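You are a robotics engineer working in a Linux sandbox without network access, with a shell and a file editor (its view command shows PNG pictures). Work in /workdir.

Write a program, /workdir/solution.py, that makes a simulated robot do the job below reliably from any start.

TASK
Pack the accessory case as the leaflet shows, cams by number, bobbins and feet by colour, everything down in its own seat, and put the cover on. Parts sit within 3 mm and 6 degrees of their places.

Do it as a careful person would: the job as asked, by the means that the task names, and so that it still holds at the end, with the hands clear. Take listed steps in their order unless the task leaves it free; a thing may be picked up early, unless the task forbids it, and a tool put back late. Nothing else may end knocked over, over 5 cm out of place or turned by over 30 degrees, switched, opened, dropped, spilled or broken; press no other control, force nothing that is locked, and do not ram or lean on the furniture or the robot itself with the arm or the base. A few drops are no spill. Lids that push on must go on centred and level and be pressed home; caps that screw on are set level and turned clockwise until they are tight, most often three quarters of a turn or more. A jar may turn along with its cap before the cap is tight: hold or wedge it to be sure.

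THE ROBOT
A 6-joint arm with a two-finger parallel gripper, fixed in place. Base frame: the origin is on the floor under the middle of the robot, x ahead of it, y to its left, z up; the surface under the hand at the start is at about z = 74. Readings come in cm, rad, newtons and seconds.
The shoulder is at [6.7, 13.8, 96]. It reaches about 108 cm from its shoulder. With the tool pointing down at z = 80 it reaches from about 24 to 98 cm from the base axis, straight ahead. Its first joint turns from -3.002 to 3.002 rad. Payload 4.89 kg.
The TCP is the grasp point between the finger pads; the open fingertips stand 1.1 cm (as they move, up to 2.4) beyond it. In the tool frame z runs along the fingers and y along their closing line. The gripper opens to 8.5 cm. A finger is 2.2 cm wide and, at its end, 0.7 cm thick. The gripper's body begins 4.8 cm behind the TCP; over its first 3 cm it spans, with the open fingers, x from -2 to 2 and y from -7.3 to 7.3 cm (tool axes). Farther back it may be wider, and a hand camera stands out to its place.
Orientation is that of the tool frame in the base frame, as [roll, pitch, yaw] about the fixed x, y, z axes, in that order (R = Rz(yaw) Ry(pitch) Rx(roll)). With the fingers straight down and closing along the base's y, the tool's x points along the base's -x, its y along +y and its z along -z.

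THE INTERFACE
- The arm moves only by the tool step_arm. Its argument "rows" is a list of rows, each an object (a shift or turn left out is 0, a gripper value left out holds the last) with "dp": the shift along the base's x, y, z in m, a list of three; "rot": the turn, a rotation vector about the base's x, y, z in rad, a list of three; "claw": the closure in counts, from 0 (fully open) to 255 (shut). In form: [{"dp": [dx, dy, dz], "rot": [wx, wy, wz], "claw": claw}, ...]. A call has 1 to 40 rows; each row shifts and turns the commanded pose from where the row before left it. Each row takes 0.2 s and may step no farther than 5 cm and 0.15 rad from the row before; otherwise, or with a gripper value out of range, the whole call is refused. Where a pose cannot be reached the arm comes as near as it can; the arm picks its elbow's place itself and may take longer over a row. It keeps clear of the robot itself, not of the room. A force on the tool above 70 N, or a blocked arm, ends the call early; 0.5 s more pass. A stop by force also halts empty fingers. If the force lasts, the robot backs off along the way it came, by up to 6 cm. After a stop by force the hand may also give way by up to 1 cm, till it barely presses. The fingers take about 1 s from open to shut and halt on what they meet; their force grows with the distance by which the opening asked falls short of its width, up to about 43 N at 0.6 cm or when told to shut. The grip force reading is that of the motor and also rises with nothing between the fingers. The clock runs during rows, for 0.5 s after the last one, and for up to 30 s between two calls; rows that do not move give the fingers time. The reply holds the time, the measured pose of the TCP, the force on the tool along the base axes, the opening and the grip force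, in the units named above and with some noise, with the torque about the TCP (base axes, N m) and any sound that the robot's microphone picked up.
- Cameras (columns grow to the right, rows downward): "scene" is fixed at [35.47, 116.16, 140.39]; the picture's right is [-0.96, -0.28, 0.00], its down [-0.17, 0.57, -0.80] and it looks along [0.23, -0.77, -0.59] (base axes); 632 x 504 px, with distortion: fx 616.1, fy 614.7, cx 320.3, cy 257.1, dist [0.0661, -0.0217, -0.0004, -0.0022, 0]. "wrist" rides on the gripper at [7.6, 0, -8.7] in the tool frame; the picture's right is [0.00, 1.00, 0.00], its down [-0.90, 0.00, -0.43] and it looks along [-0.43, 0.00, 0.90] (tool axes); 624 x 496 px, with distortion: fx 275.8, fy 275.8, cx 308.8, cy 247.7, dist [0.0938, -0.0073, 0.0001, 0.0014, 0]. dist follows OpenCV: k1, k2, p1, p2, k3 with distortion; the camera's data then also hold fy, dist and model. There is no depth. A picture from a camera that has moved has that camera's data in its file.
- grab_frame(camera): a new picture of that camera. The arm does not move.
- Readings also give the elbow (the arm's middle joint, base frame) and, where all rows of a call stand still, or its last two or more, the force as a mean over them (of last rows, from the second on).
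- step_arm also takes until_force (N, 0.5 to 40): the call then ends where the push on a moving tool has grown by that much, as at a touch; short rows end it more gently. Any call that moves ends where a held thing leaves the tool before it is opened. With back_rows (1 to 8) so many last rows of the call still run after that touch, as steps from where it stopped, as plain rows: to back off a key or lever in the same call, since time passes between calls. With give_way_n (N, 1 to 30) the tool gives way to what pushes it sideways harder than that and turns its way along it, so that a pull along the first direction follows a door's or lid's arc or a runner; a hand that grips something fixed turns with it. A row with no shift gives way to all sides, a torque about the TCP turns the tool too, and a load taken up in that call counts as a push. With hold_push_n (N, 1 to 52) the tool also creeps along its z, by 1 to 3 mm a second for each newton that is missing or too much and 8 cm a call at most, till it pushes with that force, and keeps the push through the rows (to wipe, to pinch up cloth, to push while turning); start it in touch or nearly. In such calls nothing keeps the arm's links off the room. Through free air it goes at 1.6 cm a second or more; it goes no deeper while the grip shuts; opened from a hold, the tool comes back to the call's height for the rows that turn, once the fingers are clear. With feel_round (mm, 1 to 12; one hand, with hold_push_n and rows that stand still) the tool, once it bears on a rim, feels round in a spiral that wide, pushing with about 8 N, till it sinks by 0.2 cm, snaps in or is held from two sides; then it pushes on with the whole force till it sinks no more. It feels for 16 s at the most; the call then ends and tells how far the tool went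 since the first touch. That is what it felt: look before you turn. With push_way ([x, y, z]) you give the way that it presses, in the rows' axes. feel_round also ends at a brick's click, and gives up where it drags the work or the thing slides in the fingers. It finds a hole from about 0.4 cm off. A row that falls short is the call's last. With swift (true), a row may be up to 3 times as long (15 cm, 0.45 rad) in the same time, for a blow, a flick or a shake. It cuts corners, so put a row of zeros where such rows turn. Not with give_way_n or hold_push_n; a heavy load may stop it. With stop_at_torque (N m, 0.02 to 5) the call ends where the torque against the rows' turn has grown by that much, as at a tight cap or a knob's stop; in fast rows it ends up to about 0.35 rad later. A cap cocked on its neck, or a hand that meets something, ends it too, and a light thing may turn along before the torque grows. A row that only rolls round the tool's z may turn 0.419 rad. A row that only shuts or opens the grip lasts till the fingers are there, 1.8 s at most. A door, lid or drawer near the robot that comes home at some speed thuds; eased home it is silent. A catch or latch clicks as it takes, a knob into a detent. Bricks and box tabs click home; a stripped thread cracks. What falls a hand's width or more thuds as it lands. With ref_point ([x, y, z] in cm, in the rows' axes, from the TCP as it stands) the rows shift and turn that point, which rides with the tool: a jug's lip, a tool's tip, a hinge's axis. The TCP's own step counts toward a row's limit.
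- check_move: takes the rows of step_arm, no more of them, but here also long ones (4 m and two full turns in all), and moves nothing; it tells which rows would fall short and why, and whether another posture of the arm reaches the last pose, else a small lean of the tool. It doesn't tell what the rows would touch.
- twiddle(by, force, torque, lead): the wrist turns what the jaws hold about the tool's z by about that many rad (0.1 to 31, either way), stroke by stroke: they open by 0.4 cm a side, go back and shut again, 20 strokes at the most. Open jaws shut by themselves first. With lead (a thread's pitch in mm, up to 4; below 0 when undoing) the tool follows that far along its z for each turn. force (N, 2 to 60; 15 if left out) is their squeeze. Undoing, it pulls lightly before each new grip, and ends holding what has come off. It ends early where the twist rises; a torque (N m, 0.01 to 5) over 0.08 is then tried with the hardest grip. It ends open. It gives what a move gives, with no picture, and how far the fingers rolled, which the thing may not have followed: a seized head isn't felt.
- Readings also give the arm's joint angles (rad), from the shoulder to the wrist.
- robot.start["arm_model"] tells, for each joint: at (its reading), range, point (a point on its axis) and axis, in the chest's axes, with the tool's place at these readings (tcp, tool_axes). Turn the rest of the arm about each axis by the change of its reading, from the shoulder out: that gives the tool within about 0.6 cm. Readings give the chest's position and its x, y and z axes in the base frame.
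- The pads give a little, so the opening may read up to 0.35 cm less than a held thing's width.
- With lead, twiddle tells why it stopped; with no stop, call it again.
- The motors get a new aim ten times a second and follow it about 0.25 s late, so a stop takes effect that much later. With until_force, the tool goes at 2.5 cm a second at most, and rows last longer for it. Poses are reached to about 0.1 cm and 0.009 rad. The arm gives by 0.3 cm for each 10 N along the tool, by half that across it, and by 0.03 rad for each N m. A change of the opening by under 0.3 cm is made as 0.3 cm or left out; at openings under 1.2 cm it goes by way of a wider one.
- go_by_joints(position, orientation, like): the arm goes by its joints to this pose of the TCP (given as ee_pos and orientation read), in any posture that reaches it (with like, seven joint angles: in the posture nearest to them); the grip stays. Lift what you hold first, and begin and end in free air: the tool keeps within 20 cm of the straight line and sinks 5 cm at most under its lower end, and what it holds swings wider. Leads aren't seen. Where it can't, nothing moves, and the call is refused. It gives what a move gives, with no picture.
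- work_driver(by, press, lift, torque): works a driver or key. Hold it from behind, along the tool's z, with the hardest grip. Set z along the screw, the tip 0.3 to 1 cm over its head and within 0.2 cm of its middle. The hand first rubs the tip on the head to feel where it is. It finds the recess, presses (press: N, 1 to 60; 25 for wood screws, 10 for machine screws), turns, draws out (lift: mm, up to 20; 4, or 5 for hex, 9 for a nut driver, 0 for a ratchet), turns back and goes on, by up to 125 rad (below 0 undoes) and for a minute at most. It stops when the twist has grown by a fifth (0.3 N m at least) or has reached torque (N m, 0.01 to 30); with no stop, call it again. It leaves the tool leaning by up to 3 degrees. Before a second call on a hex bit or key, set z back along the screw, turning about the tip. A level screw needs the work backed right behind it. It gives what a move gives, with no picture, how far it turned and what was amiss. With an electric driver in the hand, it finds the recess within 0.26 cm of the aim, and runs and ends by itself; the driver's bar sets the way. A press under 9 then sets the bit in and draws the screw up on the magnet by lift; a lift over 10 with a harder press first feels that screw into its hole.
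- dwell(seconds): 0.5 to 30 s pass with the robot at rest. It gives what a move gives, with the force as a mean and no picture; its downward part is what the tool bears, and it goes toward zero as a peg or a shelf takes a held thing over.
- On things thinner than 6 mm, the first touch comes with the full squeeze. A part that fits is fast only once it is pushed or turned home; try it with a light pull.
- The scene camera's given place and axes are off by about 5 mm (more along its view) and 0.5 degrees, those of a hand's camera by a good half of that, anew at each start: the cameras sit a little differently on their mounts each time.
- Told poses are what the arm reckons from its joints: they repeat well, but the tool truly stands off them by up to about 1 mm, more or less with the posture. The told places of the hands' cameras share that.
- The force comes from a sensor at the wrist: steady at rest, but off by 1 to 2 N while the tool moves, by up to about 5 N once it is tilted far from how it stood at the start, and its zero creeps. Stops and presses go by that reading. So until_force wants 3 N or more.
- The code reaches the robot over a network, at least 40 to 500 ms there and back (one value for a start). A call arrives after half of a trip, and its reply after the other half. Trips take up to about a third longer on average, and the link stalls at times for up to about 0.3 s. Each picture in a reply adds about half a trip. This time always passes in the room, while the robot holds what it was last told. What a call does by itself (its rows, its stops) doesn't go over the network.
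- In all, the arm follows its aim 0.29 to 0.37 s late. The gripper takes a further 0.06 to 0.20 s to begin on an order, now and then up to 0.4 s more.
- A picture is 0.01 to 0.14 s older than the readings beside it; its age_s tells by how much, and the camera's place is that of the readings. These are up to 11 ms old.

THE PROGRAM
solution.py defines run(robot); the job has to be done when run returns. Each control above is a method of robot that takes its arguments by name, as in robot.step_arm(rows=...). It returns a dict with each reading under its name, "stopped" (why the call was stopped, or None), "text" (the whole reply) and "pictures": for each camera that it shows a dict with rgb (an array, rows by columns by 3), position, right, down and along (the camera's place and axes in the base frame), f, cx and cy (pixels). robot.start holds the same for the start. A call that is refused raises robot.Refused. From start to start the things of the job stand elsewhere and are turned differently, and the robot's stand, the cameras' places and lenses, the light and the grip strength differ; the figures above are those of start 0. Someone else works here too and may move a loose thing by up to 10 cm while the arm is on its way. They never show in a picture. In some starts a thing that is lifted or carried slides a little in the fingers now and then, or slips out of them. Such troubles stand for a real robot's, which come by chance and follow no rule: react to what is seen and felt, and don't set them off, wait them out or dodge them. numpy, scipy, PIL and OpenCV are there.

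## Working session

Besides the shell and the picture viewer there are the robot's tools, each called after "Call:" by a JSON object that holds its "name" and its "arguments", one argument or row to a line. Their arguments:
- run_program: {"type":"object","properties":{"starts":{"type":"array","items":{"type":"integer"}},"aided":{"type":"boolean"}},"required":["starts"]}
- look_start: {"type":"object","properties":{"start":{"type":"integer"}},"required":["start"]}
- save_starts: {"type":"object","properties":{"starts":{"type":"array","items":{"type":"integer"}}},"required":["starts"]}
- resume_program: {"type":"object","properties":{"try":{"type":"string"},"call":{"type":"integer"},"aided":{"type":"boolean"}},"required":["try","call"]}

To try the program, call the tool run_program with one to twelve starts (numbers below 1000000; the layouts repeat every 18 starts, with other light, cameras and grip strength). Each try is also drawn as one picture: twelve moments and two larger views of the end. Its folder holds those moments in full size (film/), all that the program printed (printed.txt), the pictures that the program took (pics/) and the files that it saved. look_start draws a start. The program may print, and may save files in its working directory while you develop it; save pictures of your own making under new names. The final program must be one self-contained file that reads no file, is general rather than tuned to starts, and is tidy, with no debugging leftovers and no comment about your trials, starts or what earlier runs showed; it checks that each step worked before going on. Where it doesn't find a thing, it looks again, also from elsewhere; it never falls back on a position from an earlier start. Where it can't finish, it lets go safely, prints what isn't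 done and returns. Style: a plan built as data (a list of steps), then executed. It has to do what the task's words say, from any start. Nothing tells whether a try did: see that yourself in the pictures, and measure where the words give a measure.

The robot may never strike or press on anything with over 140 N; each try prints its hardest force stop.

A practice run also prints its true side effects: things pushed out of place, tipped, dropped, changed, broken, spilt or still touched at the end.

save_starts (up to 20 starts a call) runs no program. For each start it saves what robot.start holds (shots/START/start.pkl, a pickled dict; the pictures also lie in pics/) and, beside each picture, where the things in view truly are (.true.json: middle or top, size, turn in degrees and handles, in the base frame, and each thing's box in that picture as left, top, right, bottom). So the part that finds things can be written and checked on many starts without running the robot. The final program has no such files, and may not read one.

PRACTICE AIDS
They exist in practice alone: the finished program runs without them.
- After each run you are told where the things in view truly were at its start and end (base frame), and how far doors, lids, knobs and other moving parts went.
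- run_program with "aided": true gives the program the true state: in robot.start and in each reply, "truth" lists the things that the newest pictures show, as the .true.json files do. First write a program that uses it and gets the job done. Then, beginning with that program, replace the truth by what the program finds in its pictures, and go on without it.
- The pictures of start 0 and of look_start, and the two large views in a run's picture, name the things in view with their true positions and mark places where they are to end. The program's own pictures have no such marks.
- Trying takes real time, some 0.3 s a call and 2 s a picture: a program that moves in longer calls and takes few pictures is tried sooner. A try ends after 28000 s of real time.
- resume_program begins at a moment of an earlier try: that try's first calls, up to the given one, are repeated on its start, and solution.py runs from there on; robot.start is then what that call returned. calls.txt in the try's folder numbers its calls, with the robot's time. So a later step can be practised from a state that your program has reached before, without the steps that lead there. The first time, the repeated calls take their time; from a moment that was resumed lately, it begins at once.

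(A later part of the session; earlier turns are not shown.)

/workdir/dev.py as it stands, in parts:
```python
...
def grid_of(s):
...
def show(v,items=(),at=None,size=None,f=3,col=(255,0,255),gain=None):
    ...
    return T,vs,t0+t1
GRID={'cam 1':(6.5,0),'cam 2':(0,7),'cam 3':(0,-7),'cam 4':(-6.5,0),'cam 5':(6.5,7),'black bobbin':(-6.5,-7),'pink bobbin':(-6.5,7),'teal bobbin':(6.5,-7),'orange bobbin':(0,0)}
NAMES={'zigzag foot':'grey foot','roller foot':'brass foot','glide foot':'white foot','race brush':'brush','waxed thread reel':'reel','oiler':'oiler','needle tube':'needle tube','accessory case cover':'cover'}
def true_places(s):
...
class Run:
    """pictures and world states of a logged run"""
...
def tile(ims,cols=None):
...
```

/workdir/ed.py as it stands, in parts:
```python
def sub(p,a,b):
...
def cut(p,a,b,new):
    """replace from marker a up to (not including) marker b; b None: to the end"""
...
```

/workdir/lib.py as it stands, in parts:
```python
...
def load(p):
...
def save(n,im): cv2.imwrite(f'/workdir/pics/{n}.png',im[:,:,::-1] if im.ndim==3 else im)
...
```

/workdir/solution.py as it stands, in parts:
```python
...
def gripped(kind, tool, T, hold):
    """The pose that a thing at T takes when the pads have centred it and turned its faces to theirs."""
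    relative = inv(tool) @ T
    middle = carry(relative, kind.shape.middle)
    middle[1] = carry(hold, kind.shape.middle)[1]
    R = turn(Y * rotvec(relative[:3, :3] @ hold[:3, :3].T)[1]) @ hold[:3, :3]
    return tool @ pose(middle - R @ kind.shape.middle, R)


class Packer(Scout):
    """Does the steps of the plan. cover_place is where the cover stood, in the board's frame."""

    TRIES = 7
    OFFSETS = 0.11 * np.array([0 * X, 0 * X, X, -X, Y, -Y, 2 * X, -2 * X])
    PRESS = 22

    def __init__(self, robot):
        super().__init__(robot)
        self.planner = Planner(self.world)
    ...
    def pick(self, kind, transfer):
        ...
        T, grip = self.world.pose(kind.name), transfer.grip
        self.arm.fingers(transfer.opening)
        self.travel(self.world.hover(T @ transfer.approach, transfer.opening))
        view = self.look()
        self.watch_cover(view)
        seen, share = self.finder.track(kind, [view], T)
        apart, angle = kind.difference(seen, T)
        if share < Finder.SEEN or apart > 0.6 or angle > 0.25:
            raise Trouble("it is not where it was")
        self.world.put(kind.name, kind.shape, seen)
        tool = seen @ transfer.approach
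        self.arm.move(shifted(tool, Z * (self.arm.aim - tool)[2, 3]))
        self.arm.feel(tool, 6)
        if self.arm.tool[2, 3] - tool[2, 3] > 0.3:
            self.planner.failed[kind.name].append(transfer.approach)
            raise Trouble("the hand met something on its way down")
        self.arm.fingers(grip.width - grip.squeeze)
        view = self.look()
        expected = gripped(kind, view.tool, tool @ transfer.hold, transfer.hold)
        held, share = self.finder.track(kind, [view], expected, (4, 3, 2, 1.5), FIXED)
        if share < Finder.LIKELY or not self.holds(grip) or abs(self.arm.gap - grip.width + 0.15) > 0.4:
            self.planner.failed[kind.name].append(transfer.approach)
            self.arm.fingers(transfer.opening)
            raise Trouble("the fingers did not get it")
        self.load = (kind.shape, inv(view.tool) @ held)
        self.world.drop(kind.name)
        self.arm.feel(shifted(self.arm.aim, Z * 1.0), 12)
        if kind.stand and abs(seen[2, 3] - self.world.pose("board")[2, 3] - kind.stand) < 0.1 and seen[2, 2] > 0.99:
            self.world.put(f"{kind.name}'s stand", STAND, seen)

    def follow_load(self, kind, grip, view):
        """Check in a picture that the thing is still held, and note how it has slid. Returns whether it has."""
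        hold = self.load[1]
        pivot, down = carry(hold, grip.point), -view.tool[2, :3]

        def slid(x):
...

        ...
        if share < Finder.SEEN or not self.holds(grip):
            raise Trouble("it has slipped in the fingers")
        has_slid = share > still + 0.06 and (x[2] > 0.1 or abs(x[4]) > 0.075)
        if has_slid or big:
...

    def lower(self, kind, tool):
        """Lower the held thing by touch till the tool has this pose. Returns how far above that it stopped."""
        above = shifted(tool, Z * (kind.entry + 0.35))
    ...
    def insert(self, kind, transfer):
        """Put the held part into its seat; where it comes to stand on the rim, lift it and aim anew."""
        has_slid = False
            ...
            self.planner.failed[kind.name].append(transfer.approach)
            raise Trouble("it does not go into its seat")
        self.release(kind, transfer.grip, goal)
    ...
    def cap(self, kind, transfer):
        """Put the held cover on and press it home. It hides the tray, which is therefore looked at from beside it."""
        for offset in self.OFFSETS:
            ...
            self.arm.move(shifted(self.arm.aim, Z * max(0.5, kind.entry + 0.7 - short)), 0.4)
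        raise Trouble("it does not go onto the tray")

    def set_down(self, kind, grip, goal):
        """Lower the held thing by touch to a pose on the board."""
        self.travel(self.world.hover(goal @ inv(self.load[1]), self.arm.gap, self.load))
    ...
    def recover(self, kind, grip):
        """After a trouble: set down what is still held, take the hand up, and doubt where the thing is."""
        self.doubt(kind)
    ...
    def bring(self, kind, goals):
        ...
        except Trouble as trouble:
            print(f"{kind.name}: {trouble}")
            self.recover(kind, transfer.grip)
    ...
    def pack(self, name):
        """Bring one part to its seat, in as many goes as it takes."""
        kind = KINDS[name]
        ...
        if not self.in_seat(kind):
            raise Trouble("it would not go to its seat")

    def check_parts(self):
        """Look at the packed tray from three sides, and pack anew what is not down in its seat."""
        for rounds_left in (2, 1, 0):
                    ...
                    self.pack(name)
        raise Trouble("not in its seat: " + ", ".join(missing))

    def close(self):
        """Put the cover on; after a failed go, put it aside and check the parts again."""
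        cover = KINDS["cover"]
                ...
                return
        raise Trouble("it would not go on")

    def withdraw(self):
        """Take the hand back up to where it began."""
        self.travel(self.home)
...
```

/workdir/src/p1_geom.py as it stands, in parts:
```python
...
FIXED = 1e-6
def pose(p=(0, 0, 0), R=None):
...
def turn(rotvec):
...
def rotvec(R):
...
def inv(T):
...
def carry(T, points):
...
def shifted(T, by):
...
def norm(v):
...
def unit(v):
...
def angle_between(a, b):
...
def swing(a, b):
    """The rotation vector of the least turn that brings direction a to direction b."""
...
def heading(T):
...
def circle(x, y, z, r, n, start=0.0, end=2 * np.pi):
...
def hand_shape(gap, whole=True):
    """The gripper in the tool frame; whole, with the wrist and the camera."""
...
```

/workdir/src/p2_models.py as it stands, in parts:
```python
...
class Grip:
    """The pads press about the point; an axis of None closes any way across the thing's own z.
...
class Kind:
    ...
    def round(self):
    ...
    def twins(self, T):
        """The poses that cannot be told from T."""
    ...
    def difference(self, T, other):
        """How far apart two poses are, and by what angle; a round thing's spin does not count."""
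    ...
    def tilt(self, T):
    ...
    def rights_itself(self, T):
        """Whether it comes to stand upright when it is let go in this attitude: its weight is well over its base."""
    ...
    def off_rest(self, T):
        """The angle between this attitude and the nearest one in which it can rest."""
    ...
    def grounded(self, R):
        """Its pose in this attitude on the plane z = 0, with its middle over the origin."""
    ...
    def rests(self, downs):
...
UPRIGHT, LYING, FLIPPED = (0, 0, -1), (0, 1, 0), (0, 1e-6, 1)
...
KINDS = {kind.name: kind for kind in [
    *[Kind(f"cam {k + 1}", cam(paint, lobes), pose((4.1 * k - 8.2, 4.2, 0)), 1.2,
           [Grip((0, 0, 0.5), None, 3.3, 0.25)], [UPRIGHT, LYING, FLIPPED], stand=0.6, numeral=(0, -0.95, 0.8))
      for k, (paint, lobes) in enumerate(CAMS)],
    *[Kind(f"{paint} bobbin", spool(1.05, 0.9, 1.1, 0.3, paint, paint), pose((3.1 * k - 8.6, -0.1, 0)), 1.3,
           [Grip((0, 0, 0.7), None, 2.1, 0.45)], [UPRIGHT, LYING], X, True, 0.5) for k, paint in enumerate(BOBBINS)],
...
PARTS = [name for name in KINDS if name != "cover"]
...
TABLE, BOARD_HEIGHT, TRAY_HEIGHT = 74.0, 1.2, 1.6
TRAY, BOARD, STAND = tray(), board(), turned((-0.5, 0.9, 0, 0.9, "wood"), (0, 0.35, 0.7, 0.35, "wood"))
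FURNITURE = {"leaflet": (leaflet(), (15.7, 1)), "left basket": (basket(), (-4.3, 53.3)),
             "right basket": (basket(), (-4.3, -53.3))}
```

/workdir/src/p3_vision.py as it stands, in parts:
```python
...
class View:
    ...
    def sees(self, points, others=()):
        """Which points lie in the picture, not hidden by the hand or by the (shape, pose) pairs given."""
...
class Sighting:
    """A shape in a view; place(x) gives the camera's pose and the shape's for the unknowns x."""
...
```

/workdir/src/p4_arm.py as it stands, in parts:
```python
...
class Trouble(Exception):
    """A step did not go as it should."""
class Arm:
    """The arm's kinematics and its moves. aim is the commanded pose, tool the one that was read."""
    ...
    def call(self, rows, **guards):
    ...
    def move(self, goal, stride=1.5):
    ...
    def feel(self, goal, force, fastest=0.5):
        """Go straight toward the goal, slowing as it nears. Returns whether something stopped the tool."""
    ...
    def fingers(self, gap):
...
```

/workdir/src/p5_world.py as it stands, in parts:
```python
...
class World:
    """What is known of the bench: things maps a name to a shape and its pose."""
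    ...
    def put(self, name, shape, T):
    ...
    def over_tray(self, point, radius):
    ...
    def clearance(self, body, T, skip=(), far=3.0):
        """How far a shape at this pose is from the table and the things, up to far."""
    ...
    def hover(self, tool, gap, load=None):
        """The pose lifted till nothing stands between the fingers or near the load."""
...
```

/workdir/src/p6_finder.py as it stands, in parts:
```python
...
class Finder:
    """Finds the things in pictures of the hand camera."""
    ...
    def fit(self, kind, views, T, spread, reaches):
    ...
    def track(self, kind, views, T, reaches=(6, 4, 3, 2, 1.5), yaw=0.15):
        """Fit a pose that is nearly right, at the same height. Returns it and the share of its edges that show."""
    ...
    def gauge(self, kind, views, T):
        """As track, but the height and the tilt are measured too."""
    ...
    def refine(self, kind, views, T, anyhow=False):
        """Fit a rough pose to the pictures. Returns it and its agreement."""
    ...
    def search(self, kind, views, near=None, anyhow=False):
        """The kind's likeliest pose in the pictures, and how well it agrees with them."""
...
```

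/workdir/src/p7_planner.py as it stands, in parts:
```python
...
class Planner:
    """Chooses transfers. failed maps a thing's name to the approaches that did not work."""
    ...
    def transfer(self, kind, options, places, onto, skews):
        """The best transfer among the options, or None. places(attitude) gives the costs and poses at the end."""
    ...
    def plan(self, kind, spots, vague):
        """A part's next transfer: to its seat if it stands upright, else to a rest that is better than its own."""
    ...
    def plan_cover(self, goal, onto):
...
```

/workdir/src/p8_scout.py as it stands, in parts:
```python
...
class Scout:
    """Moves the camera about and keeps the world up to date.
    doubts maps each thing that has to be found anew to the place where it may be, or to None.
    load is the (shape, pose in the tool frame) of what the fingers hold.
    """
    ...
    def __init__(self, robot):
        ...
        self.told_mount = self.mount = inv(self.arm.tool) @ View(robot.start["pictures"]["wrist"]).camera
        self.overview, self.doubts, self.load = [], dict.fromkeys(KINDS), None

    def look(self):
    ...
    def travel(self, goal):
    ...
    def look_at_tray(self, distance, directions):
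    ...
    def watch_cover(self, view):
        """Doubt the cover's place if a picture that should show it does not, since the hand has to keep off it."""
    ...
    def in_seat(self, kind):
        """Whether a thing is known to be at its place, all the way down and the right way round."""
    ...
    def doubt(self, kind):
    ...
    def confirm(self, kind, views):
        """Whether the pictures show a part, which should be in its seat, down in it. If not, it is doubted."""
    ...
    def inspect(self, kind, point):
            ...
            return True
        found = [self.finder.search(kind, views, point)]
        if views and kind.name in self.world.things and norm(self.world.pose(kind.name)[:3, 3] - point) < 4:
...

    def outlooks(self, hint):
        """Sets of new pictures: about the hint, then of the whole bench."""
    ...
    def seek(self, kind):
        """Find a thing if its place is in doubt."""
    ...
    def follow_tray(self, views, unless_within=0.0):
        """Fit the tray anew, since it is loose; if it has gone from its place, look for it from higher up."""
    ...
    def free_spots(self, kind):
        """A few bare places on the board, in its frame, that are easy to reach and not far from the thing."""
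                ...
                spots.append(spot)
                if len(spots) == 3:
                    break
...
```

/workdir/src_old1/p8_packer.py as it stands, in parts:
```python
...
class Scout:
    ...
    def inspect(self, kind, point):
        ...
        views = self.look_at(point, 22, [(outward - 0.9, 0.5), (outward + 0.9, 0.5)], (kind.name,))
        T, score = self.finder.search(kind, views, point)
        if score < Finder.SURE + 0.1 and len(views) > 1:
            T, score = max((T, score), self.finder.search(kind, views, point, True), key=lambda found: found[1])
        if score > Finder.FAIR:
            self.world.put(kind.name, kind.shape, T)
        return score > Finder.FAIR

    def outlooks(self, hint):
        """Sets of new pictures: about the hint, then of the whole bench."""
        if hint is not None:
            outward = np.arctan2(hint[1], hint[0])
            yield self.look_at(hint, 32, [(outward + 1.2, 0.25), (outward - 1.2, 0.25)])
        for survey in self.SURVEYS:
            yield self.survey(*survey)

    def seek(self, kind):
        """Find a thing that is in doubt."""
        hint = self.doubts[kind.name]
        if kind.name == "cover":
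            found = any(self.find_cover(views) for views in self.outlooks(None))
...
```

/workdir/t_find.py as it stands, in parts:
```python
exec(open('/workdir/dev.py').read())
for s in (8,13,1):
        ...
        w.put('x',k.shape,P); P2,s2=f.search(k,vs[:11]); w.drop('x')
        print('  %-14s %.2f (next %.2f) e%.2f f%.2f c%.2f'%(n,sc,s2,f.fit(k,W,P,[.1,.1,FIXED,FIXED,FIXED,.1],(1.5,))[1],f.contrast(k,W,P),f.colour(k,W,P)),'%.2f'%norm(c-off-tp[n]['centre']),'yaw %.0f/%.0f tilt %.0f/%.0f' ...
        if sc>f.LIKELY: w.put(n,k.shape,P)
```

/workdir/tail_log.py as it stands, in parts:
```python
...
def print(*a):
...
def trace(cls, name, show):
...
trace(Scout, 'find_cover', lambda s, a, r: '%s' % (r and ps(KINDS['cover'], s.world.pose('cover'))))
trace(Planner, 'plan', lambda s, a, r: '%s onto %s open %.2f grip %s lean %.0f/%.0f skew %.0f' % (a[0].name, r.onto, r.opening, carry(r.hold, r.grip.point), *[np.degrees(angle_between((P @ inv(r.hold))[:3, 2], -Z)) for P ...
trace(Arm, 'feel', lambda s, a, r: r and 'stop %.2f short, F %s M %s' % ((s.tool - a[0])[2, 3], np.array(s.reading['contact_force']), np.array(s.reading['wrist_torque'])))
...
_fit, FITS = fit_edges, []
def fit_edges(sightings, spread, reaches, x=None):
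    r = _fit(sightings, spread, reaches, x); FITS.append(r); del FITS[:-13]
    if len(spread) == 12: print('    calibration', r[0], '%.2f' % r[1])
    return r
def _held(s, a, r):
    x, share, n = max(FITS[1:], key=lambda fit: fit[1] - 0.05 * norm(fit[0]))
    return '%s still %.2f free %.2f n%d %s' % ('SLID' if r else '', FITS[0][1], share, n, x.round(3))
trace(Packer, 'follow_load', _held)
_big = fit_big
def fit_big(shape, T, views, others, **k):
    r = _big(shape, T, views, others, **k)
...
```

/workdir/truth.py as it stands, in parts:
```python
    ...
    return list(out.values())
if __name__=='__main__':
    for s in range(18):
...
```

View /workdir/start0/pics/000_scene.png

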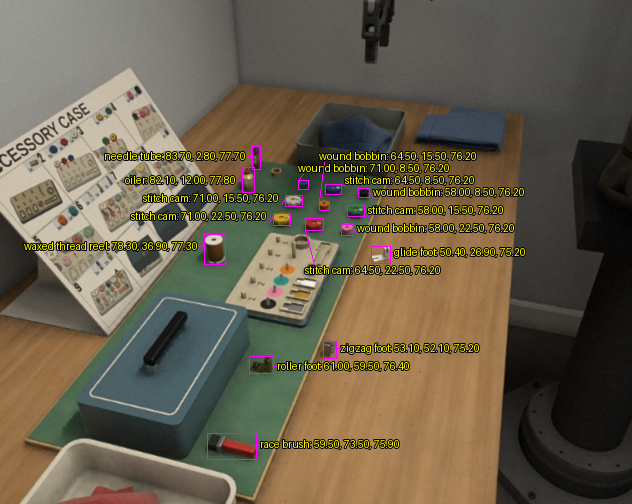

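```bash
cd /workdir && cat > src/p9_packer.py <<'EOF'


# ------------------------------------------------------------------------------------- the packer

def gripped(kind, tool, T, hold):
    """The pose that a thing at T takes when the pads have centred it and turned its faces to theirs."""
    relative = inv(tool) @ T
    middle = carry(relative, kind.shape.middle)
    middle[1] = carry(hold, kind.shape.middle)[1]
    R = turn(Y * rotvec(relative[:3, :3] @ hold[:3, :3].T)[1]) @ hold[:3, :3]
    return tool @ pose(middle - R @ kind.shape.middle, R)


class Packer(Scout):
    """Does the steps of the plan. cover_place is where the cover stood, in the board's frame."""

    TRIES = 10
    OFFSETS = np.vstack([np.zeros((2, 3)), circle(0, 0, 0, 0.13, 6)[[0, 3, 1, 4, 2, 5]],
                         circle(0, 0, 0, 0.24, 4, -np.pi / 4, 7 * np.pi / 4)])
    PRESS = 22

    def __init__(self, robot):
        super().__init__(robot)
        self.planner = Planner(self.world)
        self.home, self.cover_place = self.arm.aim, None

    def rise(self):
        self.arm.move(self.world.hover(self.arm.aim, self.arm.gap, self.load), 1.5)

    def holds(self, grip):
        return self.arm.gap > max(0, grip.width - grip.squeeze) + 0.15

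    def hover_over(self, kind, transfer):
        """Bring the open hand over a thing. Returns the thing's pose as a picture from there shows it."""
        T = self.world.pose(kind.name)
        self.arm.fingers(transfer.opening)
        self.travel(self.world.hover(T @ transfer.approach, transfer.opening))
        view = self.look()
        self.watch_cover(view)
        if transfer.grip.rough:
            return T
        seen, share = self.finder.track(kind, [view], T)
        apart, angle = kind.difference(seen, T)
        if share < Finder.SEEN or apart > 0.6 or angle > 0.25:
            raise Trouble("it is not where it was")
        self.world.put(kind.name, kind.shape, seen)
        return seen

    def grasp(self, kind, transfer, T):
        """Close the fingers on the thing at T. Returns its pose in the tool frame, as a picture shows it."""
        grip, tool = transfer.grip, T @ transfer.approach
        self.arm.move(shifted(tool, Z * (self.arm.aim - tool)[2, 3]))
        self.arm.feel(tool, 6)
        if self.arm.tool[2, 3] - tool[2, 3] > (0.7 if grip.rough else 0.3):
            raise Trouble("the hand met something on its way down")
        self.arm.fingers(grip.width - grip.squeeze)
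        hold, got = transfer.hold, self.holds(grip)
        if got and not grip.rough:
            view = self.look()
            held, share = self.finder.track(kind, [view], gripped(kind, view.tool, tool @ hold, hold),
                                            (4, 3, 2, 1.5), FIXED)
            hold, got = inv(view.tool) @ held, share > Finder.LIKELY and abs(self.arm.gap - grip.width + 0.15) < 0.4
        if not got:
            self.arm.fingers(transfer.opening)
            raise Trouble("the fingers did not get it")
        return hold

    def pick(self, kind, transfer):
        T = self.hover_over(kind, transfer)
        self.load = (kind.shape, self.grasp(kind, transfer, T))
        self.world.drop(kind.name)
        if kind.stand and abs(T[2, 3] - self.world.pose("board")[2, 3] - kind.stand) < 0.1 and T[2, 2] > 0.99:
            self.world.put(f"{kind.name}'s stand", STAND, T)
        self.arm.feel(shifted(self.arm.aim, Z * 1.0), 12)
        if not self.holds(transfer.grip):
            raise Trouble("the fingers did not keep it")

    def follow_load(self, kind, grip, view):
        """Check in a picture that the thing is still held, and note how it has slid. Returns whether it has."""
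        hold = self.load[1]
        pivot, down = carry(hold, grip.point), -view.tool[2, :3]

        def slid(x):
            return pose(pivot + x[0] * X + x[1] * Y + x[2] * down, turn(x[3:])) @ shifted(hold, -pivot)

        def best_fit(spread, reaches, tilts):
            fits = [fit_edges([sighting], spread, reaches, (0, 0, drop, 0, tilt, 0))
                    for drop in (0, 0.3, 0.6, 0.9) for tilt in tilts]
            return max(fits, key=lambda fit: fit[1] - 0.05 * norm(fit[0]))[:2]

        sighting = Sighting(view, kind.shape, lambda x: (view.camera, view.tool @ slid(x)))
        if kind.name == "cover":
            x, share = best_fit([0.3, 0.2, 0.4, 0.02, 0.15, 0.02], (8, 6, 4, 3, 2, 1.5), (0, 0.15, -0.15))
        else:
            x, share = np.zeros(6), fit_edges([sighting], [0.03, 0.03] + [FIXED] * 4, (2, 1.5))[1]
            for give, tilts, gain in ((FIXED, (0,), 0.08), (0.2, (0, 0.15, -0.15), 0.12)):
                moved, better = best_fit([0.03, 0.03, 0.5, FIXED, give, FIXED], (4, 3, 2, 1.5), tilts)
                if better > share + gain and (moved[2] > 0.15 or abs(moved[4]) > 0.075):
                    x, share = moved, better
        if share < 0.25 or not self.holds(grip):
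            raise Trouble("it has slipped in the fingers")
        self.load = (kind.shape, slid(x))
        return x.any()

    def lower(self, kind, tool):
        """Lower the held thing by touch till the tool has this pose. Returns how far above that it stopped."""
        above = shifted(tool, Z * (kind.entry + 0.35))
        self.arm.move(shifted(tool, Z * max(kind.entry + 0.35, (self.arm.aim - tool)[2, 3])))
        if not self.arm.feel(above, 6):
            self.arm.settle(above)
            force, stride = (4.5, 0.07) if kind.entry < 0.5 else (7, 0.15)
            self.arm.feel(shifted(self.arm.aim, -Z * (kind.entry + 0.6)), force, stride)
        return self.arm.tool[2, 3] - tool[2, 3]

    def lift_off_rim(self, kind, short):
        self.arm.move(shifted(self.arm.aim, Z * max(0.5, kind.entry + 0.7 - short)), 0.4)

    def release(self, kind, grip, T, rooms=()):
        """Let go of the thing, which should now be at T, by the first of the rooms that the hand has, and rise."""
        width = self.arm.gap + 0.2 if grip.rough else max(grip.width, self.arm.gap)
        free = [room for room in rooms if self.world.clearance(hand_shape(width + room), self.arm.tool) > 0.1]
        self.arm.fingers(width + (free + [Planner.RELEASE])[0])
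        self.load = None
        self.world.put(kind.name, kind.shape, T)
        self.doubt(kind)
        self.arm.feel(shifted(self.arm.aim, Z * 1.5), 12)
        self.rise()

    def insert(self, kind, transfer):
        """Put the held part into its seat; where it comes to stand on the rim, lift it and aim anew."""
        goal, has_slid = self.world.pose("tray") @ transfer.goal, False
        for offset in self.OFFSETS:
            if norm((goal @ inv(self.load[1]) - self.arm.aim)[:2, 3]) > 1.5:
                self.travel(self.world.hover(goal @ inv(self.load[1]), self.arm.gap, self.load))
            view = self.look()
            has_slid |= self.follow_load(kind, transfer.grip, view)
            self.follow_tray([view])
            goal = self.world.pose("tray") @ transfer.goal
            tool = goal @ inv(self.load[1])
            if norm((tool - self.arm.aim)[:2, 3]) > 1.5:
                continue
            short = self.lower(kind, shifted(tool, tool[:3, :3] @ offset * (1, 1, 0)))
            if short < np.clip(kind.entry - 0.5, 0.2, 1.0):
                break
            self.lift_off_rim(kind, short)
        else:
            raise Trouble("it does not go into its seat")
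        self.release(kind, transfer.grip, goal)
        view = self.look()
        self.watch_cover(view)
        self.follow_tray([view])
        if short < 0.13 and not has_slid:
            self.confirm(kind, [view])

    def cap(self, kind, transfer):
        """Put the held cover on and press it home."""
        goal = self.world.pose("tray") @ transfer.goal
        self.travel(self.world.hover(goal @ inv(self.load[1]), self.arm.gap, self.load))
        for offset in self.OFFSETS[:8]:
            self.follow_load(kind, transfer.grip, self.look())
            short = self.lower(kind, shifted(goal @ inv(self.load[1]), goal[:3, :3] @ offset))
            if short < 0.35:
                self.arm.feel(shifted(self.arm.aim, -Z * 1.3), self.PRESS, 0.12)
                return self.release(kind, transfer.grip, goal)
            self.lift_off_rim(kind, short)
            if short > kind.entry + 1.0:
                break
        raise Trouble("it does not go onto the tray")

    def set_down(self, kind, grip, goal):
        """Lower the held thing by touch to a pose on the board."""
        self.travel(self.world.hover(goal @ inv(self.load[1]), self.arm.gap, self.load))
        self.arm.feel(shifted(goal @ inv(self.load[1]), -Z * 0.4), 4)
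        self.release(kind, grip, goal, (3.0, 2.0, 1.2))

    def recover(self, kind, grip, origin):
        """After a trouble: set down what is still held, take the hand up, and doubt where the thing is."""
        self.doubt(kind)
        if self.load is not None:
            board, back = self.world.pose("board"), (origin - self.arm.tool[:3, 3])[:2]
            self.doubts[kind.name] = np.r_[self.arm.tool[:2, 3] + unit(back) * min(6, norm(back)), board[2, 3] + 1]
            self.arm.call([{}])
            if self.holds(grip):
                resting = kind.grounded((inv(board) @ self.arm.aim @ self.load[1])[:3, :3])
                for goal in ([self.cover_place] if kind.name == "cover" else
                             [shifted(resting, spot) for spot in self.free_spots(kind)]):
                    if self.load is not None and self.holds(grip):
                        with contextlib.suppress(Trouble):
                            self.set_down(kind, grip, board @ goal)
            if self.load is not None and self.holds(grip):
                self.arm.feel(shifted(self.arm.aim, Z * (board[2, 3] - BOARD_HEIGHT - self.arm.aim[2, 3])), 4)
                self.release(kind, grip, self.arm.tool @ self.load[1])
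            self.load = None
        self.rise()

    def bring(self, kind, transfer):
        """Do one transfer, and find where the thing has ended."""
        origin = self.world.pose(kind.name)[:3, 3]
        try:
            self.pick(kind, transfer)
            if transfer.onto == "board":
                self.set_down(kind, transfer.grip, self.world.pose("board") @ transfer.goal)
            elif kind.name == "cover":
                self.cap(kind, transfer)
            else:
                self.insert(kind, transfer)
        except Trouble as trouble:
            print(f"{kind.name}: {trouble}")
            self.planner.failed[kind.name].append(transfer.approach)
            self.recover(kind, transfer.grip, origin)
        self.seek(kind)

    def pack(self, name):
        """Bring one part to its seat, in as many goes as it takes."""
        kind = KINDS[name]
        self.seek(kind)
        for _ in range(self.TRIES):
            if not self.in_seat(kind):
                self.seek(KINDS["cover"])
                self.bring(kind, self.planner.plan(kind, self.free_spots(kind), name in self.vague))
        if not self.in_seat(kind):
            raise Trouble("it would not go to its seat")

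    def check_parts(self):
        """Look at the packed tray from three sides, and pack anew what is not down in its seat."""
        for rounds_left in (2, 1, 0):
            views = self.look_at_tray(22, [(0.6, 0.5), (2.5, 0.5), (1.57, 0.1)])
            self.follow_tray(views)
            missing = [name for name in PARTS if not self.confirm(KINDS[name], views)]
            if not missing:
                return
            for name in missing * (rounds_left > 0):
                with contextlib.suppress(Trouble):
                    self.pack(name)
        raise Trouble("not in its seat: " + ", ".join(missing))

    def close(self):
        """Put the cover on; after a failed go, put it aside and check the parts again."""
        cover = KINDS["cover"]
        self.seek(cover)
        self.cover_place = inv(self.world.pose("board")) @ self.world.pose("cover")
        for go in range(self.TRIES):
            if self.world.over_tray(self.world.pose("cover")[:3, 3], 6):
                self.bring(cover, self.planner.plan_cover(self.cover_place, "board"))
            else:
                if go > 0:
                    self.check_parts()
                self.bring(cover, self.planner.plan_cover(cover.seat, "tray"))
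            if self.in_seat(cover):
                return
        raise Trouble("it would not go on")

    def withdraw(self):
        """Take the hand back up to where it began."""
        self.travel(self.home)
EOF
python - <<'EOF'
from ed import *
sub(8,'''        self.overview, self.doubts, self.load = [], dict.fromkeys(KINDS), None
''','''        self.overview, self.doubts, self.vague, self.load = [], dict.fromkeys(KINDS), set(), None
''')
sub(8,'''    load is the (shape''','''    vague names the parts that lie askew on the tray, where a pose is hard to make out.
    load is the (shape''')
cut(8,'        found = [self.finder.search(kind, views, point)]','    def outlooks','''        T, score = self.finder.search(kind, views, point)
        others = []
        if views and kind.name in self.world.things and norm(self.world.pose(kind.name)[:3, 3] - point) < 4:
            others.append(self.finder.refine(kind, views, self.world.pose(kind.name), True))
        if max([score] + [better for _, better in others]) < Finder.SURE + 0.1 and len(views) > 1:
            others.append(self.finder.search(kind, views, point, True))
        T, score = max([(T, 1.12 * score)] + others, key=lambda item: item[1])
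        if score <= Finder.FAIR:
            return False
        self.vague.discard(kind.name)
        if len(views) > 1 and self.world.over_tray(T[:3, 3], 0):
            T, _ = self.finder.gauge(kind, views, T)
            if kind.off_rest(T) > 0.15 and score < Finder.SURE:
                self.vague.add(kind.name)
        self.world.put(kind.name, kind.shape, T)
        del self.doubts[kind.name]
        return True

''')
sub(8,'len(spots) == 3','len(spots) == 5')
EOF
cat > t_plan.py <<'EOF'
exec(open('/workdir/dev.py').read())
import sys,types
def world_of(s):
    st=pickle.load(open(f'shots/{s}/start.pkl','rb')); arm=Arm(types.SimpleNamespace(start=st)); w=World(arm)
    g=grid_of(s); T=pose(g+(0,23.5,.6),turn(-Z*np.pi/2)); w.put('tray',TRAY,T)
    B=T@pose((0,5.5,-1.6),turn(Z*np.pi/2)); w.put('board',BOARD,B)
    for name,(shape,at) in FURNITURE.items(): w.put(name,shape,B@pose((*at,-1.2)))
    tp=true_places(s)
    C=T@pose((-26.5,7,-1.6))
    if s==2: C=pose((65.5,59,75.2))
    w.put('cover',KINDS['cover'].shape,C)
    for n,t in tp.items():
        if n=='cover': continue
        k=KINDS[n]; down=k.downs[0]
        if t['tilt']>45:
            down=k.downs[1] if 'foot' not in n or t['tilt']<95 else k.downs[2]
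        P=pose(R=turn(Z*np.radians(t['yaw'])))@k.rests([down])[0]; c=np.array(t['centre'])
        w.put(n,k.shape,shifted(P,c-carry(P,k.shape.middle)))
    return w
def spots_of(w,k):
    me=types.SimpleNamespace(world=w,load=None,finder=types.SimpleNamespace(is_bare=lambda *a:True),overview=None)
    return Scout.free_spots(me,k)
def settle(k,goal):
    """where it comes to rest"""
    if k.rights_itself(goal):
        tw=min(k.twins(goal),key=lambda T:-T[2,2]); R=turn(swing(tw[:3,2],Z))@tw[:3,:3]
    else:
        if k.round:
            a=angle_between(goal[2,:3],Z); d=min((np.array(d,float) for d in k.downs),key=lambda d:abs(angle_between(d,-Z)-a))
            b=angle_between(d,-Z); R=turn(unit(np.cross(Z,goal[:3,2]))*(b-a))@goal[:3,:3]
        else:
            tw,d=min(((tw,np.array(d,float)) for tw in k.twins(goal) for d in k.downs),key=lambda p:angle_between(-p[0][2,:3],p[1]))
            R=turn(swing(tw[:3,:3]@d,-Z))@tw[:3,:3]
    return shifted(k.grounded(R),np.r_[carry(goal,k.shape.middle)[:2],carry(goal,k.shape.vertices)[:,2].min()])
def chain(w,p,n,always=False):
    k=KINDS[n]
    for stage in range(6):
        t=time.time()
        try: tr=p.plan_cover(k.seat,'tray') if n=='cover' else p.plan(k,spots_of(w,k),False)
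        except Trouble as e: print('   ',n,'FAIL',e,'%.1fs'%(time.time()-t)); break
        a=w.pose(n)@tr.approach; goal=w.pose(tr.onto)@tr.goal; b=goal@inv(tr.hold)
        la,lb=[np.degrees(angle_between(x[:3,2],-Z)) for x in (a,b)]
        ra=w.clearance(hand_shape(tr.opening),a); rb=w.clearance(hand_shape(tr.grip.width+.55),b,(n,)); t=time.time()-t
        if always or la>1 or lb>1 or ra<.2 or rb<.14 or tr.onto!='tray' or t>2.5:
            print('    %-13s %-5s %s tilt %3.0f>%3.0f lean %2.0f/%2.0f room %.2f/%.2f open +%.2f yaw %4.0f/%4.0f'%(n,tr.onto,'R' if tr.grip.rough else ' ',np.degrees(k.tilt(w.pose(n))),np.degrees(k.tilt(goal)),la,lb,ra,rb,tr.opening-tr.grip.width,np.degrees(heading(a)),np.degrees(heading(b))),carry(tr.hold,tr.grip.point),'w%.1f %.1fs'%(tr.grip.width,t))
        w.put(n,k.shape,goal if tr.onto=='tray' else settle(k,goal))
        if tr.onto=='tray': break
if __name__=='__main__':
  for s in map(int,sys.argv[1:]):
    w=world_of(s); p=Planner(w); print('layout',s)
    for n,k in KINDS.items(): chain(w,p,n)
EOF
(python t_plan.py 0 1 2 3 4 5 6 7 8 > /tmp/a.txt 2>&1 & python t_plan.py 9 10 11 12 13 14 15 16 17 > /tmp/b.txt 2>&1; wait; cat /tmp/a.txt /tmp/b.txt)
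```

```text
layout 0
    grey foot     tray    tilt   0>  0 lean  0/ 0 room 0.12/0.85 open +1.40 yaw   93/   0 [0.   0.   1.88] w0.9 0.2s
    cover         tray    tilt   0>  0 lean 15/15 room 0.77/1.95 open +1.40 yaw   90/  90 [-0.    0.    1.28] w1.6 0.3s
layout 1
    grey foot     board   tilt  99> 25 lean 54/20 room 0.17/0.81 open +1.40 yaw  -58/ -60 [-0.9   0.    2.08] w0.8 0.1s
    brush         tray    tilt   0>  0 lean  0/ 0 room 0.70/0.13 open +1.40 yaw  177/-180 [0.   0.   1.72] w6.0 0.2s
layout 2
    brass foot    tray    tilt   0>  0 lean  0/ 0 room 0.12/0.85 open +1.40 yaw  133/-180 [0.   0.   1.88] w0.9 0.2s
    white foot    tray    tilt   0>  0 lean 30/30 room 0.32/0.29 open +0.65 yaw -143/ -90 [-0.3   0.    2.08] w0.8 0.4s
layout 3
    grey foot     tray    tilt   0>  0 lean 15/15 room 0.21/0.69 open +1.40 yaw  144/  90 [-0.3   0.    2.08] w0.8 0.2s
    brush         tray    tilt   0>  0 lean 15/15 room 0.40/0.20 open +1.40 yaw -124/  90 [-0.    0.    2.33] w1.0 0.4s
    cover         tray    tilt   0>  0 lean 30/30 room 0.65/1.82 open +1.40 yaw   90/  90 [-0.    0.    1.28] w1.6 0.6s
layout 4
    grey foot     tray    tilt   0>  0 lean 15/15 room 0.38/0.27 open +1.40 yaw -136/   0 [0.   0.   1.58] w0.9 0.2s
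    oiler         board   tilt  90> 85 lean 15/20 room 0.23/0.26 open +1.00 yaw -178/-165 [-0.3   0.    1.65] w2.4 2.6s
    oiler         board   tilt  90> 15 lean 45/30 room 0.26/1.03 open +1.40 yaw -165/-165 [-0.3 -0.   1.8] w2.4 0.4s
layout 5
    cover         tray    tilt   0>  0 lean 15/15 room 0.77/1.94 open +1.40 yaw  -90/ -90 [0.   0.   1.28] w1.6 0.2s
layout 6
    brush         tray    tilt   0>  0 lean 15/15 room 0.40/0.20 open +1.40 yaw -144/  90 [-0.    0.    2.33] w1.0 0.2s
    needle tube   board   tilt  90> 85 lean 15/20 room 0.27/0.29 open +1.40 yaw  179/-165 [-0.    0.    2.18] w1.4 1.6s
    needle tube   board   tilt  90>  5 lean 45/40 room 0.17/1.75 open +1.40 yaw -165/-165 [-0.6  -0.    2.03] w1.5 0.4s
    cover         tray    tilt   0>  0 lean 30/30 room 0.65/1.83 open +1.40 yaw  -90/ -90 [0.   0.   1.28] w1.6 0.6s
layout 7
    grey foot     board   tilt  94> 35 lean 19/40 room 0.18/0.79 open +1.40 yaw -169/-165 [0.3  0.   2.33] w0.9 0.2s
    cover         tray    tilt   0>  0 lean 15/15 room 0.77/1.94 open +1.40 yaw  -90/ -90 [0.   0.   1.28] w1.6 0.2s
layout 8
    brush         board   tilt  90> 30 lean 30/30 room 0.47/0.27 open +1.40 yaw  166/ 165 [0.6  0.   1.87] w6.0 0.2s
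layout 9
    grey foot     tray    tilt   0>  0 lean 30/30 room 0.32/0.20 open +0.65 yaw -144/-180 [0.   0.   1.73] w0.9 0.4s
    white foot    tray    tilt   0>  0 lean  0/ 0 room 0.12/0.78 open +1.40 yaw  171/-180 [0.   0.   1.88] w0.9 0.2s
layout 10
    grey foot     board   tilt  99> 90 lean  9/ 0 room 0.14/0.65 open +1.40 yaw -163/-165 [-0.3   0.    2.23] w0.8 0.6s
    grey foot     board   tilt  99> 25 lean 54/20 room 0.17/0.78 open +1.40 yaw -165/-165 [0.9  0.   2.08] w0.8 0.1s
    reel          tray    tilt   0>  0 lean 15/15 room 0.73/0.69 open +1.40 yaw  178/ 180 [-0.   -0.    1.51] w3.0 2.4s
    cover         tray    tilt   0>  0 lean 15/15 room 0.77/1.95 open +1.40 yaw   90/  90 [-0.    0.    1.28] w1.6 0.2s
layout 11
    white foot    tray    tilt   0>  0 lean  0/ 0 room 0.12/0.78 open +1.40 yaw   97/-180 [0.   0.   1.88] w0.9 0.2s
layout 12
    reel          tray    tilt   0>  0 lean 15/15 room 0.73/0.69 open +1.40 yaw  179/ 180 [0.   0.   1.51] w3.0 1.7s
    oiler         tray    tilt   0>  0 lean 15/15 room 0.70/0.29 open +1.40 yaw  137/ 120 [ 0.  -0.   1.8] w2.4 2.5s
    cover         tray    tilt   0>  0 lean 30/30 room 0.65/1.82 open +1.40 yaw  -90/ -90 [0.   0.   1.28] w1.6 0.5s
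layout 13
    reel          tray    tilt   0>  0 lean 15/15 room 0.18/0.69 open +0.65 yaw -174/-180 [-0.3   0.    1.51] w3.0 6.4s
    cover         tray    tilt   0>  0 lean 30/30 room 0.65/1.82 open +1.40 yaw  -90/ -90 [0.   0.   1.28] w1.6 0.5s
layout 14
    white foot    tray    tilt   0>  0 lean  0/ 0 room 0.14/0.78 open +1.00 yaw -179/   0 [0.   0.   1.88] w0.9 0.1s
layout 15
    cover         tray    tilt   0>  0 lean 15/15 room 0.77/1.94 open +1.40 yaw  -90/ -90 [0.   0.   1.28] w1.6 0.2s
layout 16
layout 17
    brass foot    board   tilt  99> 95 lean 36/40 room 0.17/0.39 open +1.00 yaw -178/ 150 [0.9  0.   2.23] w0.8 1.7s
    brass foot    board   tilt  99> 25 lean 54/20 room 0.21/0.80 open +1.40 yaw  150/ 150 [-0.9   0.    2.08] w0.8 0.1s
    brush         tray    tilt   0>  0 lean 15/15 room 0.27/0.21 open +1.40 yaw  111/ -90 [0.   0.   2.33] w1.0 0.3s
```

```bash
cd /workdir && cat > t_plan2.py <<'EOF'
exec(open('/workdir/t_plan.py').read().split("if __name__")[0])
s=int(sys.argv[1]); rng=np.random.default_rng(s)
for n in ['cam 2','pink bobbin','grey foot','brush','reel','needle tube','oiler']:
    k=KINDS[n]
    for d in k.downs[1:]:
        w=world_of(s); p=Planner(w)
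        for m in PARTS[:PARTS.index(n)]: w.put(m,KINDS[m].shape,w.pose('tray')@KINDS[m].seat)
        P=w.pose('board')@pose((rng.uniform(-9,5),rng.uniform(-16,-13),0),turn(Z*rng.uniform(0,6.3)))@k.rests([d])[0]
        w.put(n,k.shape,P); print(n,d,'yaw %.0f'%np.degrees(heading(P)))
        chain(w,p,n,True)
EOF
(python t_plan2.py 5 > /tmp/a.txt 2>&1 & python t_plan2.py 12 > /tmp/b.txt 2>&1; wait; cat /tmp/a.txt /tmp/b.txt | grep -v 'tray .*lean  0/ 0' | cut -c1-140)
```

```text
cam 2 (0, 1, 0) yaw -174
    cam 2         board   tilt  90> 25 lean 45/20 room 0.24/0.35 open +1.40 yaw   96/  90 [-0.3  -0.    2.04] w3.3 0.4s
cam 2 (0, 1e-06, 1) yaw 138
    cam 2         board   tilt 180>170 lean  0/10 room 0.37/0.32 open +1.40 yaw -177/ 180 [0.   0.   2.19] w3.3 0.9s
    cam 2         board   tilt 180>170 lean  0/10 room 0.37/0.28 open +1.40 yaw  180/ 180 [0.   0.   2.19] w3.3 1.1s
    cam 2         board   tilt 180>170 lean  0/10 room 0.22/0.32 open +1.00 yaw  180/ 180 [0.   0.   2.19] w3.3 0.8s
    cam 2         board   tilt 180>170 lean  0/10 room 0.37/0.28 open +1.40 yaw  180/ 180 [0.   0.   2.19] w3.3 1.1s
    cam 2         board   tilt 180>170 lean  0/10 room 0.22/0.32 open +1.00 yaw  180/ 180 [0.   0.   2.19] w3.3 0.8s
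    cam 2         board   tilt 180>170 lean  0/10 room 0.37/0.28 open +1.40 yaw  180/ 180 [0.   0.   2.19] w3.3 1.1s
pink bobbin (0, 1, 0) yaw 18
    pink bobbin   board   tilt  90> 30 lean 30/30 room 0.24/0.24 open +1.40 yaw  108/ 105 [0.   0.   2.06] w2.1 0.5s
grey foot (0, 2.15, 0.14) yaw 85
    grey foot     board   tilt  94> 35 lean 19/40 room 0.15/0.63 open +1.40 yaw  175/ 180 [0.3  0.   2.33] w0.9 0.2s
grey foot (2.15, 0, 0.35) yaw 144
    grey foot     board   tilt  99> 25 lean 54/20 room 0.24/0.89 open +1.00 yaw  144/ 150 [-0.9   0.    2.23] w0.8 0.2s
grey foot (-2.15, 0, 0.35) yaw -2
    grey foot     board   tilt  99> 90 lean  9/ 0 room 0.18/0.65 open +1.40 yaw  178/ 165 [0.3  0.   2.23] w0.8 0.5s
    grey foot     board   tilt  99> 25 lean 54/20 room 0.18/0.79 open +1.40 yaw  165/ 165 [-0.9   0.    2.08] w0.8 0.1s
grey foot (0, -2.15, 2.14) yaw -159
    grey foot     board   tilt 135> 50 lean 45/40 room 0.22/1.33 open +1.40 yaw  -69/ -75 [-0.6   0.    2.18] w0.9 0.3s
brush (-0.07, 1, 0) yaw 27
    brush         board   tilt  90> 30 lean 30/30 room 0.35/0.23 open +1.40 yaw  119/ 120 [-0.6   0.    1.87] w6.0 0.1s
brush (-0.07, -1, 0) yaw 78
    brush         board   tilt  90> 25 lean 45/20 room 0.16/0.36 open +1.40 yaw  172/ 165 [-0.9   0.    1.87] w6.0 0.2s
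reel (0, 1, 0) yaw 7
    reel          board   tilt  90> 15 lean 45/30 room 0.24/0.31 open +1.40 yaw   97/  90 [0.   0.   1.51] w3.0 0.4s
needle tube (0, 1, 0) yaw -178
    needle tube   board   tilt  90>  5 lean 45/40 room 0.17/0.56 open +1.40 yaw   92/  75 [-0.6  -0.    2.03] w1.5 0.5s
oiler (0, 1, 0) yaw 117
    oiler         board   tilt  90> 15 lean 45/30 room 0.22/1.03 open +1.40 yaw -153/-150 [0.3 0.  1.8] w2.4 0.5s
cam 2 (0, 1, 0) yaw 68
    cam 2         board   tilt  90> 30 lean 33/30 room 0.12/0.40 open +0.65 yaw  150/ 135 [ 0.3  -0.    2.19] w3.3 1.2s
cam 2 (0, 1e-06, 1) yaw 83
    cam 2         board   tilt 180>170 lean  0/10 room 0.37/0.32 open +1.40 yaw  173/ 180 [0.   0.   2.19] w3.3 0.9s
    cam 2         board   tilt 180>170 lean  0/10 room 0.37/0.20 open +1.40 yaw  180/ 165 [0.   0.   2.19] w3.3 1.4s
    cam 2         board   tilt 180>170 lean  0/10 room 0.22/0.32 open +1.00 yaw -180/-180 [ 0.   -0.    2.19] w3.3 0.8s
    cam 2         board   tilt 180>170 lean  0/10 room 0.37/0.20 open +1.40 yaw -180/ 165 [ 0.   -0.    2.19] w3.3 1.5s
    cam 2         board   tilt 180>170 lean  0/10 room 0.22/0.32 open +1.00 yaw -180/-180 [0.   0.   2.19] w3.3 0.8s
    cam 2         board   tilt 180>170 lean  0/10 room 0.37/0.20 open +1.40 yaw -180/ 165 [0.   0.   2.19] w3.3 1.3s
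pink bobbin (0, 1, 0) yaw -36
    pink bobbin   board   tilt  90> 30 lean 30/30 room 0.30/0.32 open +1.40 yaw -126/-120 [ 0.   -0.    2.06] w2.1 0.3s
grey foot (0, 2.15, 0.14) yaw -165
    grey foot     board   tilt  94> 35 lean 19/40 room 0.15/0.63 open +1.40 yaw  105/ 105 [-0.3   0.    2.33] w0.9 0.2s
grey foot (2.15, 0, 0.35) yaw -30
    grey foot     board   tilt  99> 25 lean 54/20 room 0.21/0.78 open +1.40 yaw  150/ 150 [0.9  0.   2.08] w0.8 0.1s
grey foot (-2.15, 0, 0.35) yaw 155
    grey foot     board   tilt  99> 90 lean  9/ 0 room 0.23/0.65 open +1.40 yaw  155/ 150 [0.   0.   2.23] w0.8 0.7s
    grey foot     board   tilt  99> 25 lean 54/20 room 0.25/0.93 open +1.40 yaw  150/ 150 [0.9  0.   2.23] w0.8 0.2s
grey foot (0, -2.15, 2.14) yaw -118
    grey foot     board   tilt 135> 35 lean 60/40 room 0.22/0.87 open +1.40 yaw  -28/ -30 [-0.9   0.    1.73] w0.9 0.2s
brush (-0.07, 1, 0) yaw -38
    brush         board   tilt  90> 25 lean 45/20 room 0.21/0.39 open +1.40 yaw -109/-120 [0.9  0.   1.87] w6.0 1.3s
brush (-0.07, -1, 0) yaw -130
    brush         board   tilt  90> 25 lean 45/20 room 0.30/0.26 open +1.40 yaw  107/ 135 [-0.9   0.    1.72] w6.0 1.6s
reel (0, 1, 0) yaw 79
    reel          board   tilt  90> 15 lean 45/30 room 0.18/1.54 open +1.40 yaw  -11/ -30 [ 0.   -0.    1.51] w3.0 0.6s
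needle tube (0, 1, 0) yaw -79
    needle tube   board   tilt  90> 80 lean  0/10 room 0.28/0.56 open +1.40 yaw -169/-165 [0.   0.   1.88] w1.5 1.8s
    needle tube   board   tilt  90>  5 lean 45/40 room 0.17/1.85 open +1.40 yaw -165/-165 [-0.6  -0.    2.03] w1.5 0.5s
oiler (0, 1, 0) yaw -84
    oiler         board   tilt  90> 20 lean 30/40 room 0.20/1.14 open +1.40 yaw -174/ 180 [ 0.  -0.   1.8] w2.4 0.5s
```

```bash
cd /workdir && python - <<'EOF'
from ed import *
sub(2,'''           [Grip((0, 0, 0.5), None, 3.3, 0.25)], [UPRIGHT, LYING, FLIPPED], stand=0.6, numeral=(0, -0.95, 0.8))''',
'''           [Grip((0, 0, z), None, 3.3, 0.25) for z in (0.5, 0.3)], [UPRIGHT, LYING, FLIPPED],
           stand=0.6, numeral=(0, -0.95, 0.8))''')
s=open('tail_log.py').read()
a=s.index("trace(Planner, 'plan'"); b=s.index('\n',a)
s=s[:a]+"""for _n in ('plan', 'plan_cover'): trace(Planner, _n, lambda s, a, r: '%s onto %s%s open %.2f w %.1f grip %s lean %.0f/%.0f skew %.0f' % (getattr(a[0], 'name', 'cover'), r.onto, ' ROUGH' * r.grip.rough, r.opening, r.grip.width, carry(r.hold, r.grip.point), *[np.degrees(angle_between((P @ inv(r.hold))[:3, 2], -Z)) for P in (s.world.pose(getattr(a[0], 'name', 'cover')), s.world.pose(r.onto) @ r.goal)], np.degrees(norm(rotvec(r.approach @ r.hold)))))"""+s[b:]
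s=s.replace("del FITS[:-13]","del FITS[:-17]")
a=s.index("def _held"); b=s.index("trace(Packer, 'follow_load'")
s=s[:a]+"""def _held(s, a, r):
    if a[0].name == 'cover':
        x, share, n = max(FITS[-12:], key=lambda fit: fit[1] - 0.05 * norm(fit[0])); return '%.2f n%d %s' % (share, n, x.round(3))
    d, f = [max(F, key=lambda fit: fit[1] - 0.05 * norm(fit[0])) for F in (FITS[1:5], FITS[5:])]
    return '%s still %.2f n%d drop %.2f (%.2f) free %.2f %s' % ('SLID' if r else '', FITS[0][1], FITS[0][2], d[1], d[0][2], f[1], f[0][[2, 4]].round(3))
"""+s[b:]
open('tail_log.py','w').write(s)
EOF
python t_plan2.py 12 2>&1 | head -9 | cut -c1-140
./sec 017_start6 'calibration' '# pack cam 1' | grep -i 'tube\|oiler'
cat > /tmp/t.py <<'EOF'
exec(open('/workdir/dev.py').read())
R=Run('017_start6'); ns=list(R.log); print(ns[:40])
t=true_places(6)['needle tube']; print(t)
c=np.array(t['centre']); ims=[]
for n in ns[:45]:
    v=R.view(n)
    if v.sees(c[None]).all() and norm(c-v.camera[:3,3])<48:
        im=show(v,at=c,size=210,f=3); cv2.putText(im,'%d %.0f'%(n,norm(c-v.camera[:3,3])),(2,12),0,.45,(255,255,0)); ims.append(im)
lib.save('t',tile(ims[:18],6))
EOF
python /tmp/t.py
```

```text
cam 2 (0, 1, 0) yaw 68
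    cam 2         board   tilt  90> 30 lean 33/30 room 0.12/0.40 open +0.65 yaw  150/ 135 [ 0.3  -0.    2.19] w3.3 1.5s
    cam 2         tray    tilt   0>  0 lean  0/ 0 room 0.42/0.31 open +1.40 yaw -150/  60 [0.   0.   2.04] w3.3 0.3s
cam 2 (0, 1e-06, 1) yaw 83
    cam 2         board   tilt 180> 90 lean 60/30 room 0.23/0.40 open +1.40 yaw  128/ 105 [-0.9   0.    2.04] w3.3 2.3s
    cam 2         board   tilt  90> 25 lean 45/20 room 0.58/0.42 open +1.40 yaw  105/ 105 [0.   0.   2.04] w3.3 0.5s
    cam 2         tray    tilt   0>  0 lean  0/ 0 room 0.42/0.31 open +1.40 yaw -180/ 120 [0.   0.   2.04] w3.3 0.2s
pink bobbin (0, 1, 0) yaw -36
    pink bobbin   board   tilt  90> 30 lean 30/30 room 0.30/0.32 open +1.40 yaw -126/-120 [ 0.   -0.    2.06] w2.1 0.4s
    search oiler 0.71 [77.83 -3.43 77.91] yaw 0.0 tilt 0  [24 1.6s]
    search needle tube 0.08 [97.05 13.41 77.48] yaw 0.0 tilt 0  [24 1.6s]
    search needle tube 0.00   [56 0.3s]
    search needle tube 0.00  anyhow [56 0.7s]
    inspect needle tube [37.16 48.51 74.83] False [56 1.2s]
needle tube: it is not to be found
[2, 4, 6, 8, 10, 12, 14, 16, 18, 20, 24, 26, 28, 30, 32, 34, 36, 38, 40, 42, 44, 46, 48, 50, 52, 54, 56, 61, 65, 68, 76, 79, 83, 86, 94, 97, 101, 104, 113, 116]
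{'name': 'needle tube', 'centre': [98.0, 9.5, 74.7], 'size': [1.5, 1.5, 5.0], 'yaw': -91.0, 'tilt': 90, 'foot_top_z': [73.7, 75.8], 'box': [234, 418, 242, 435]}
```

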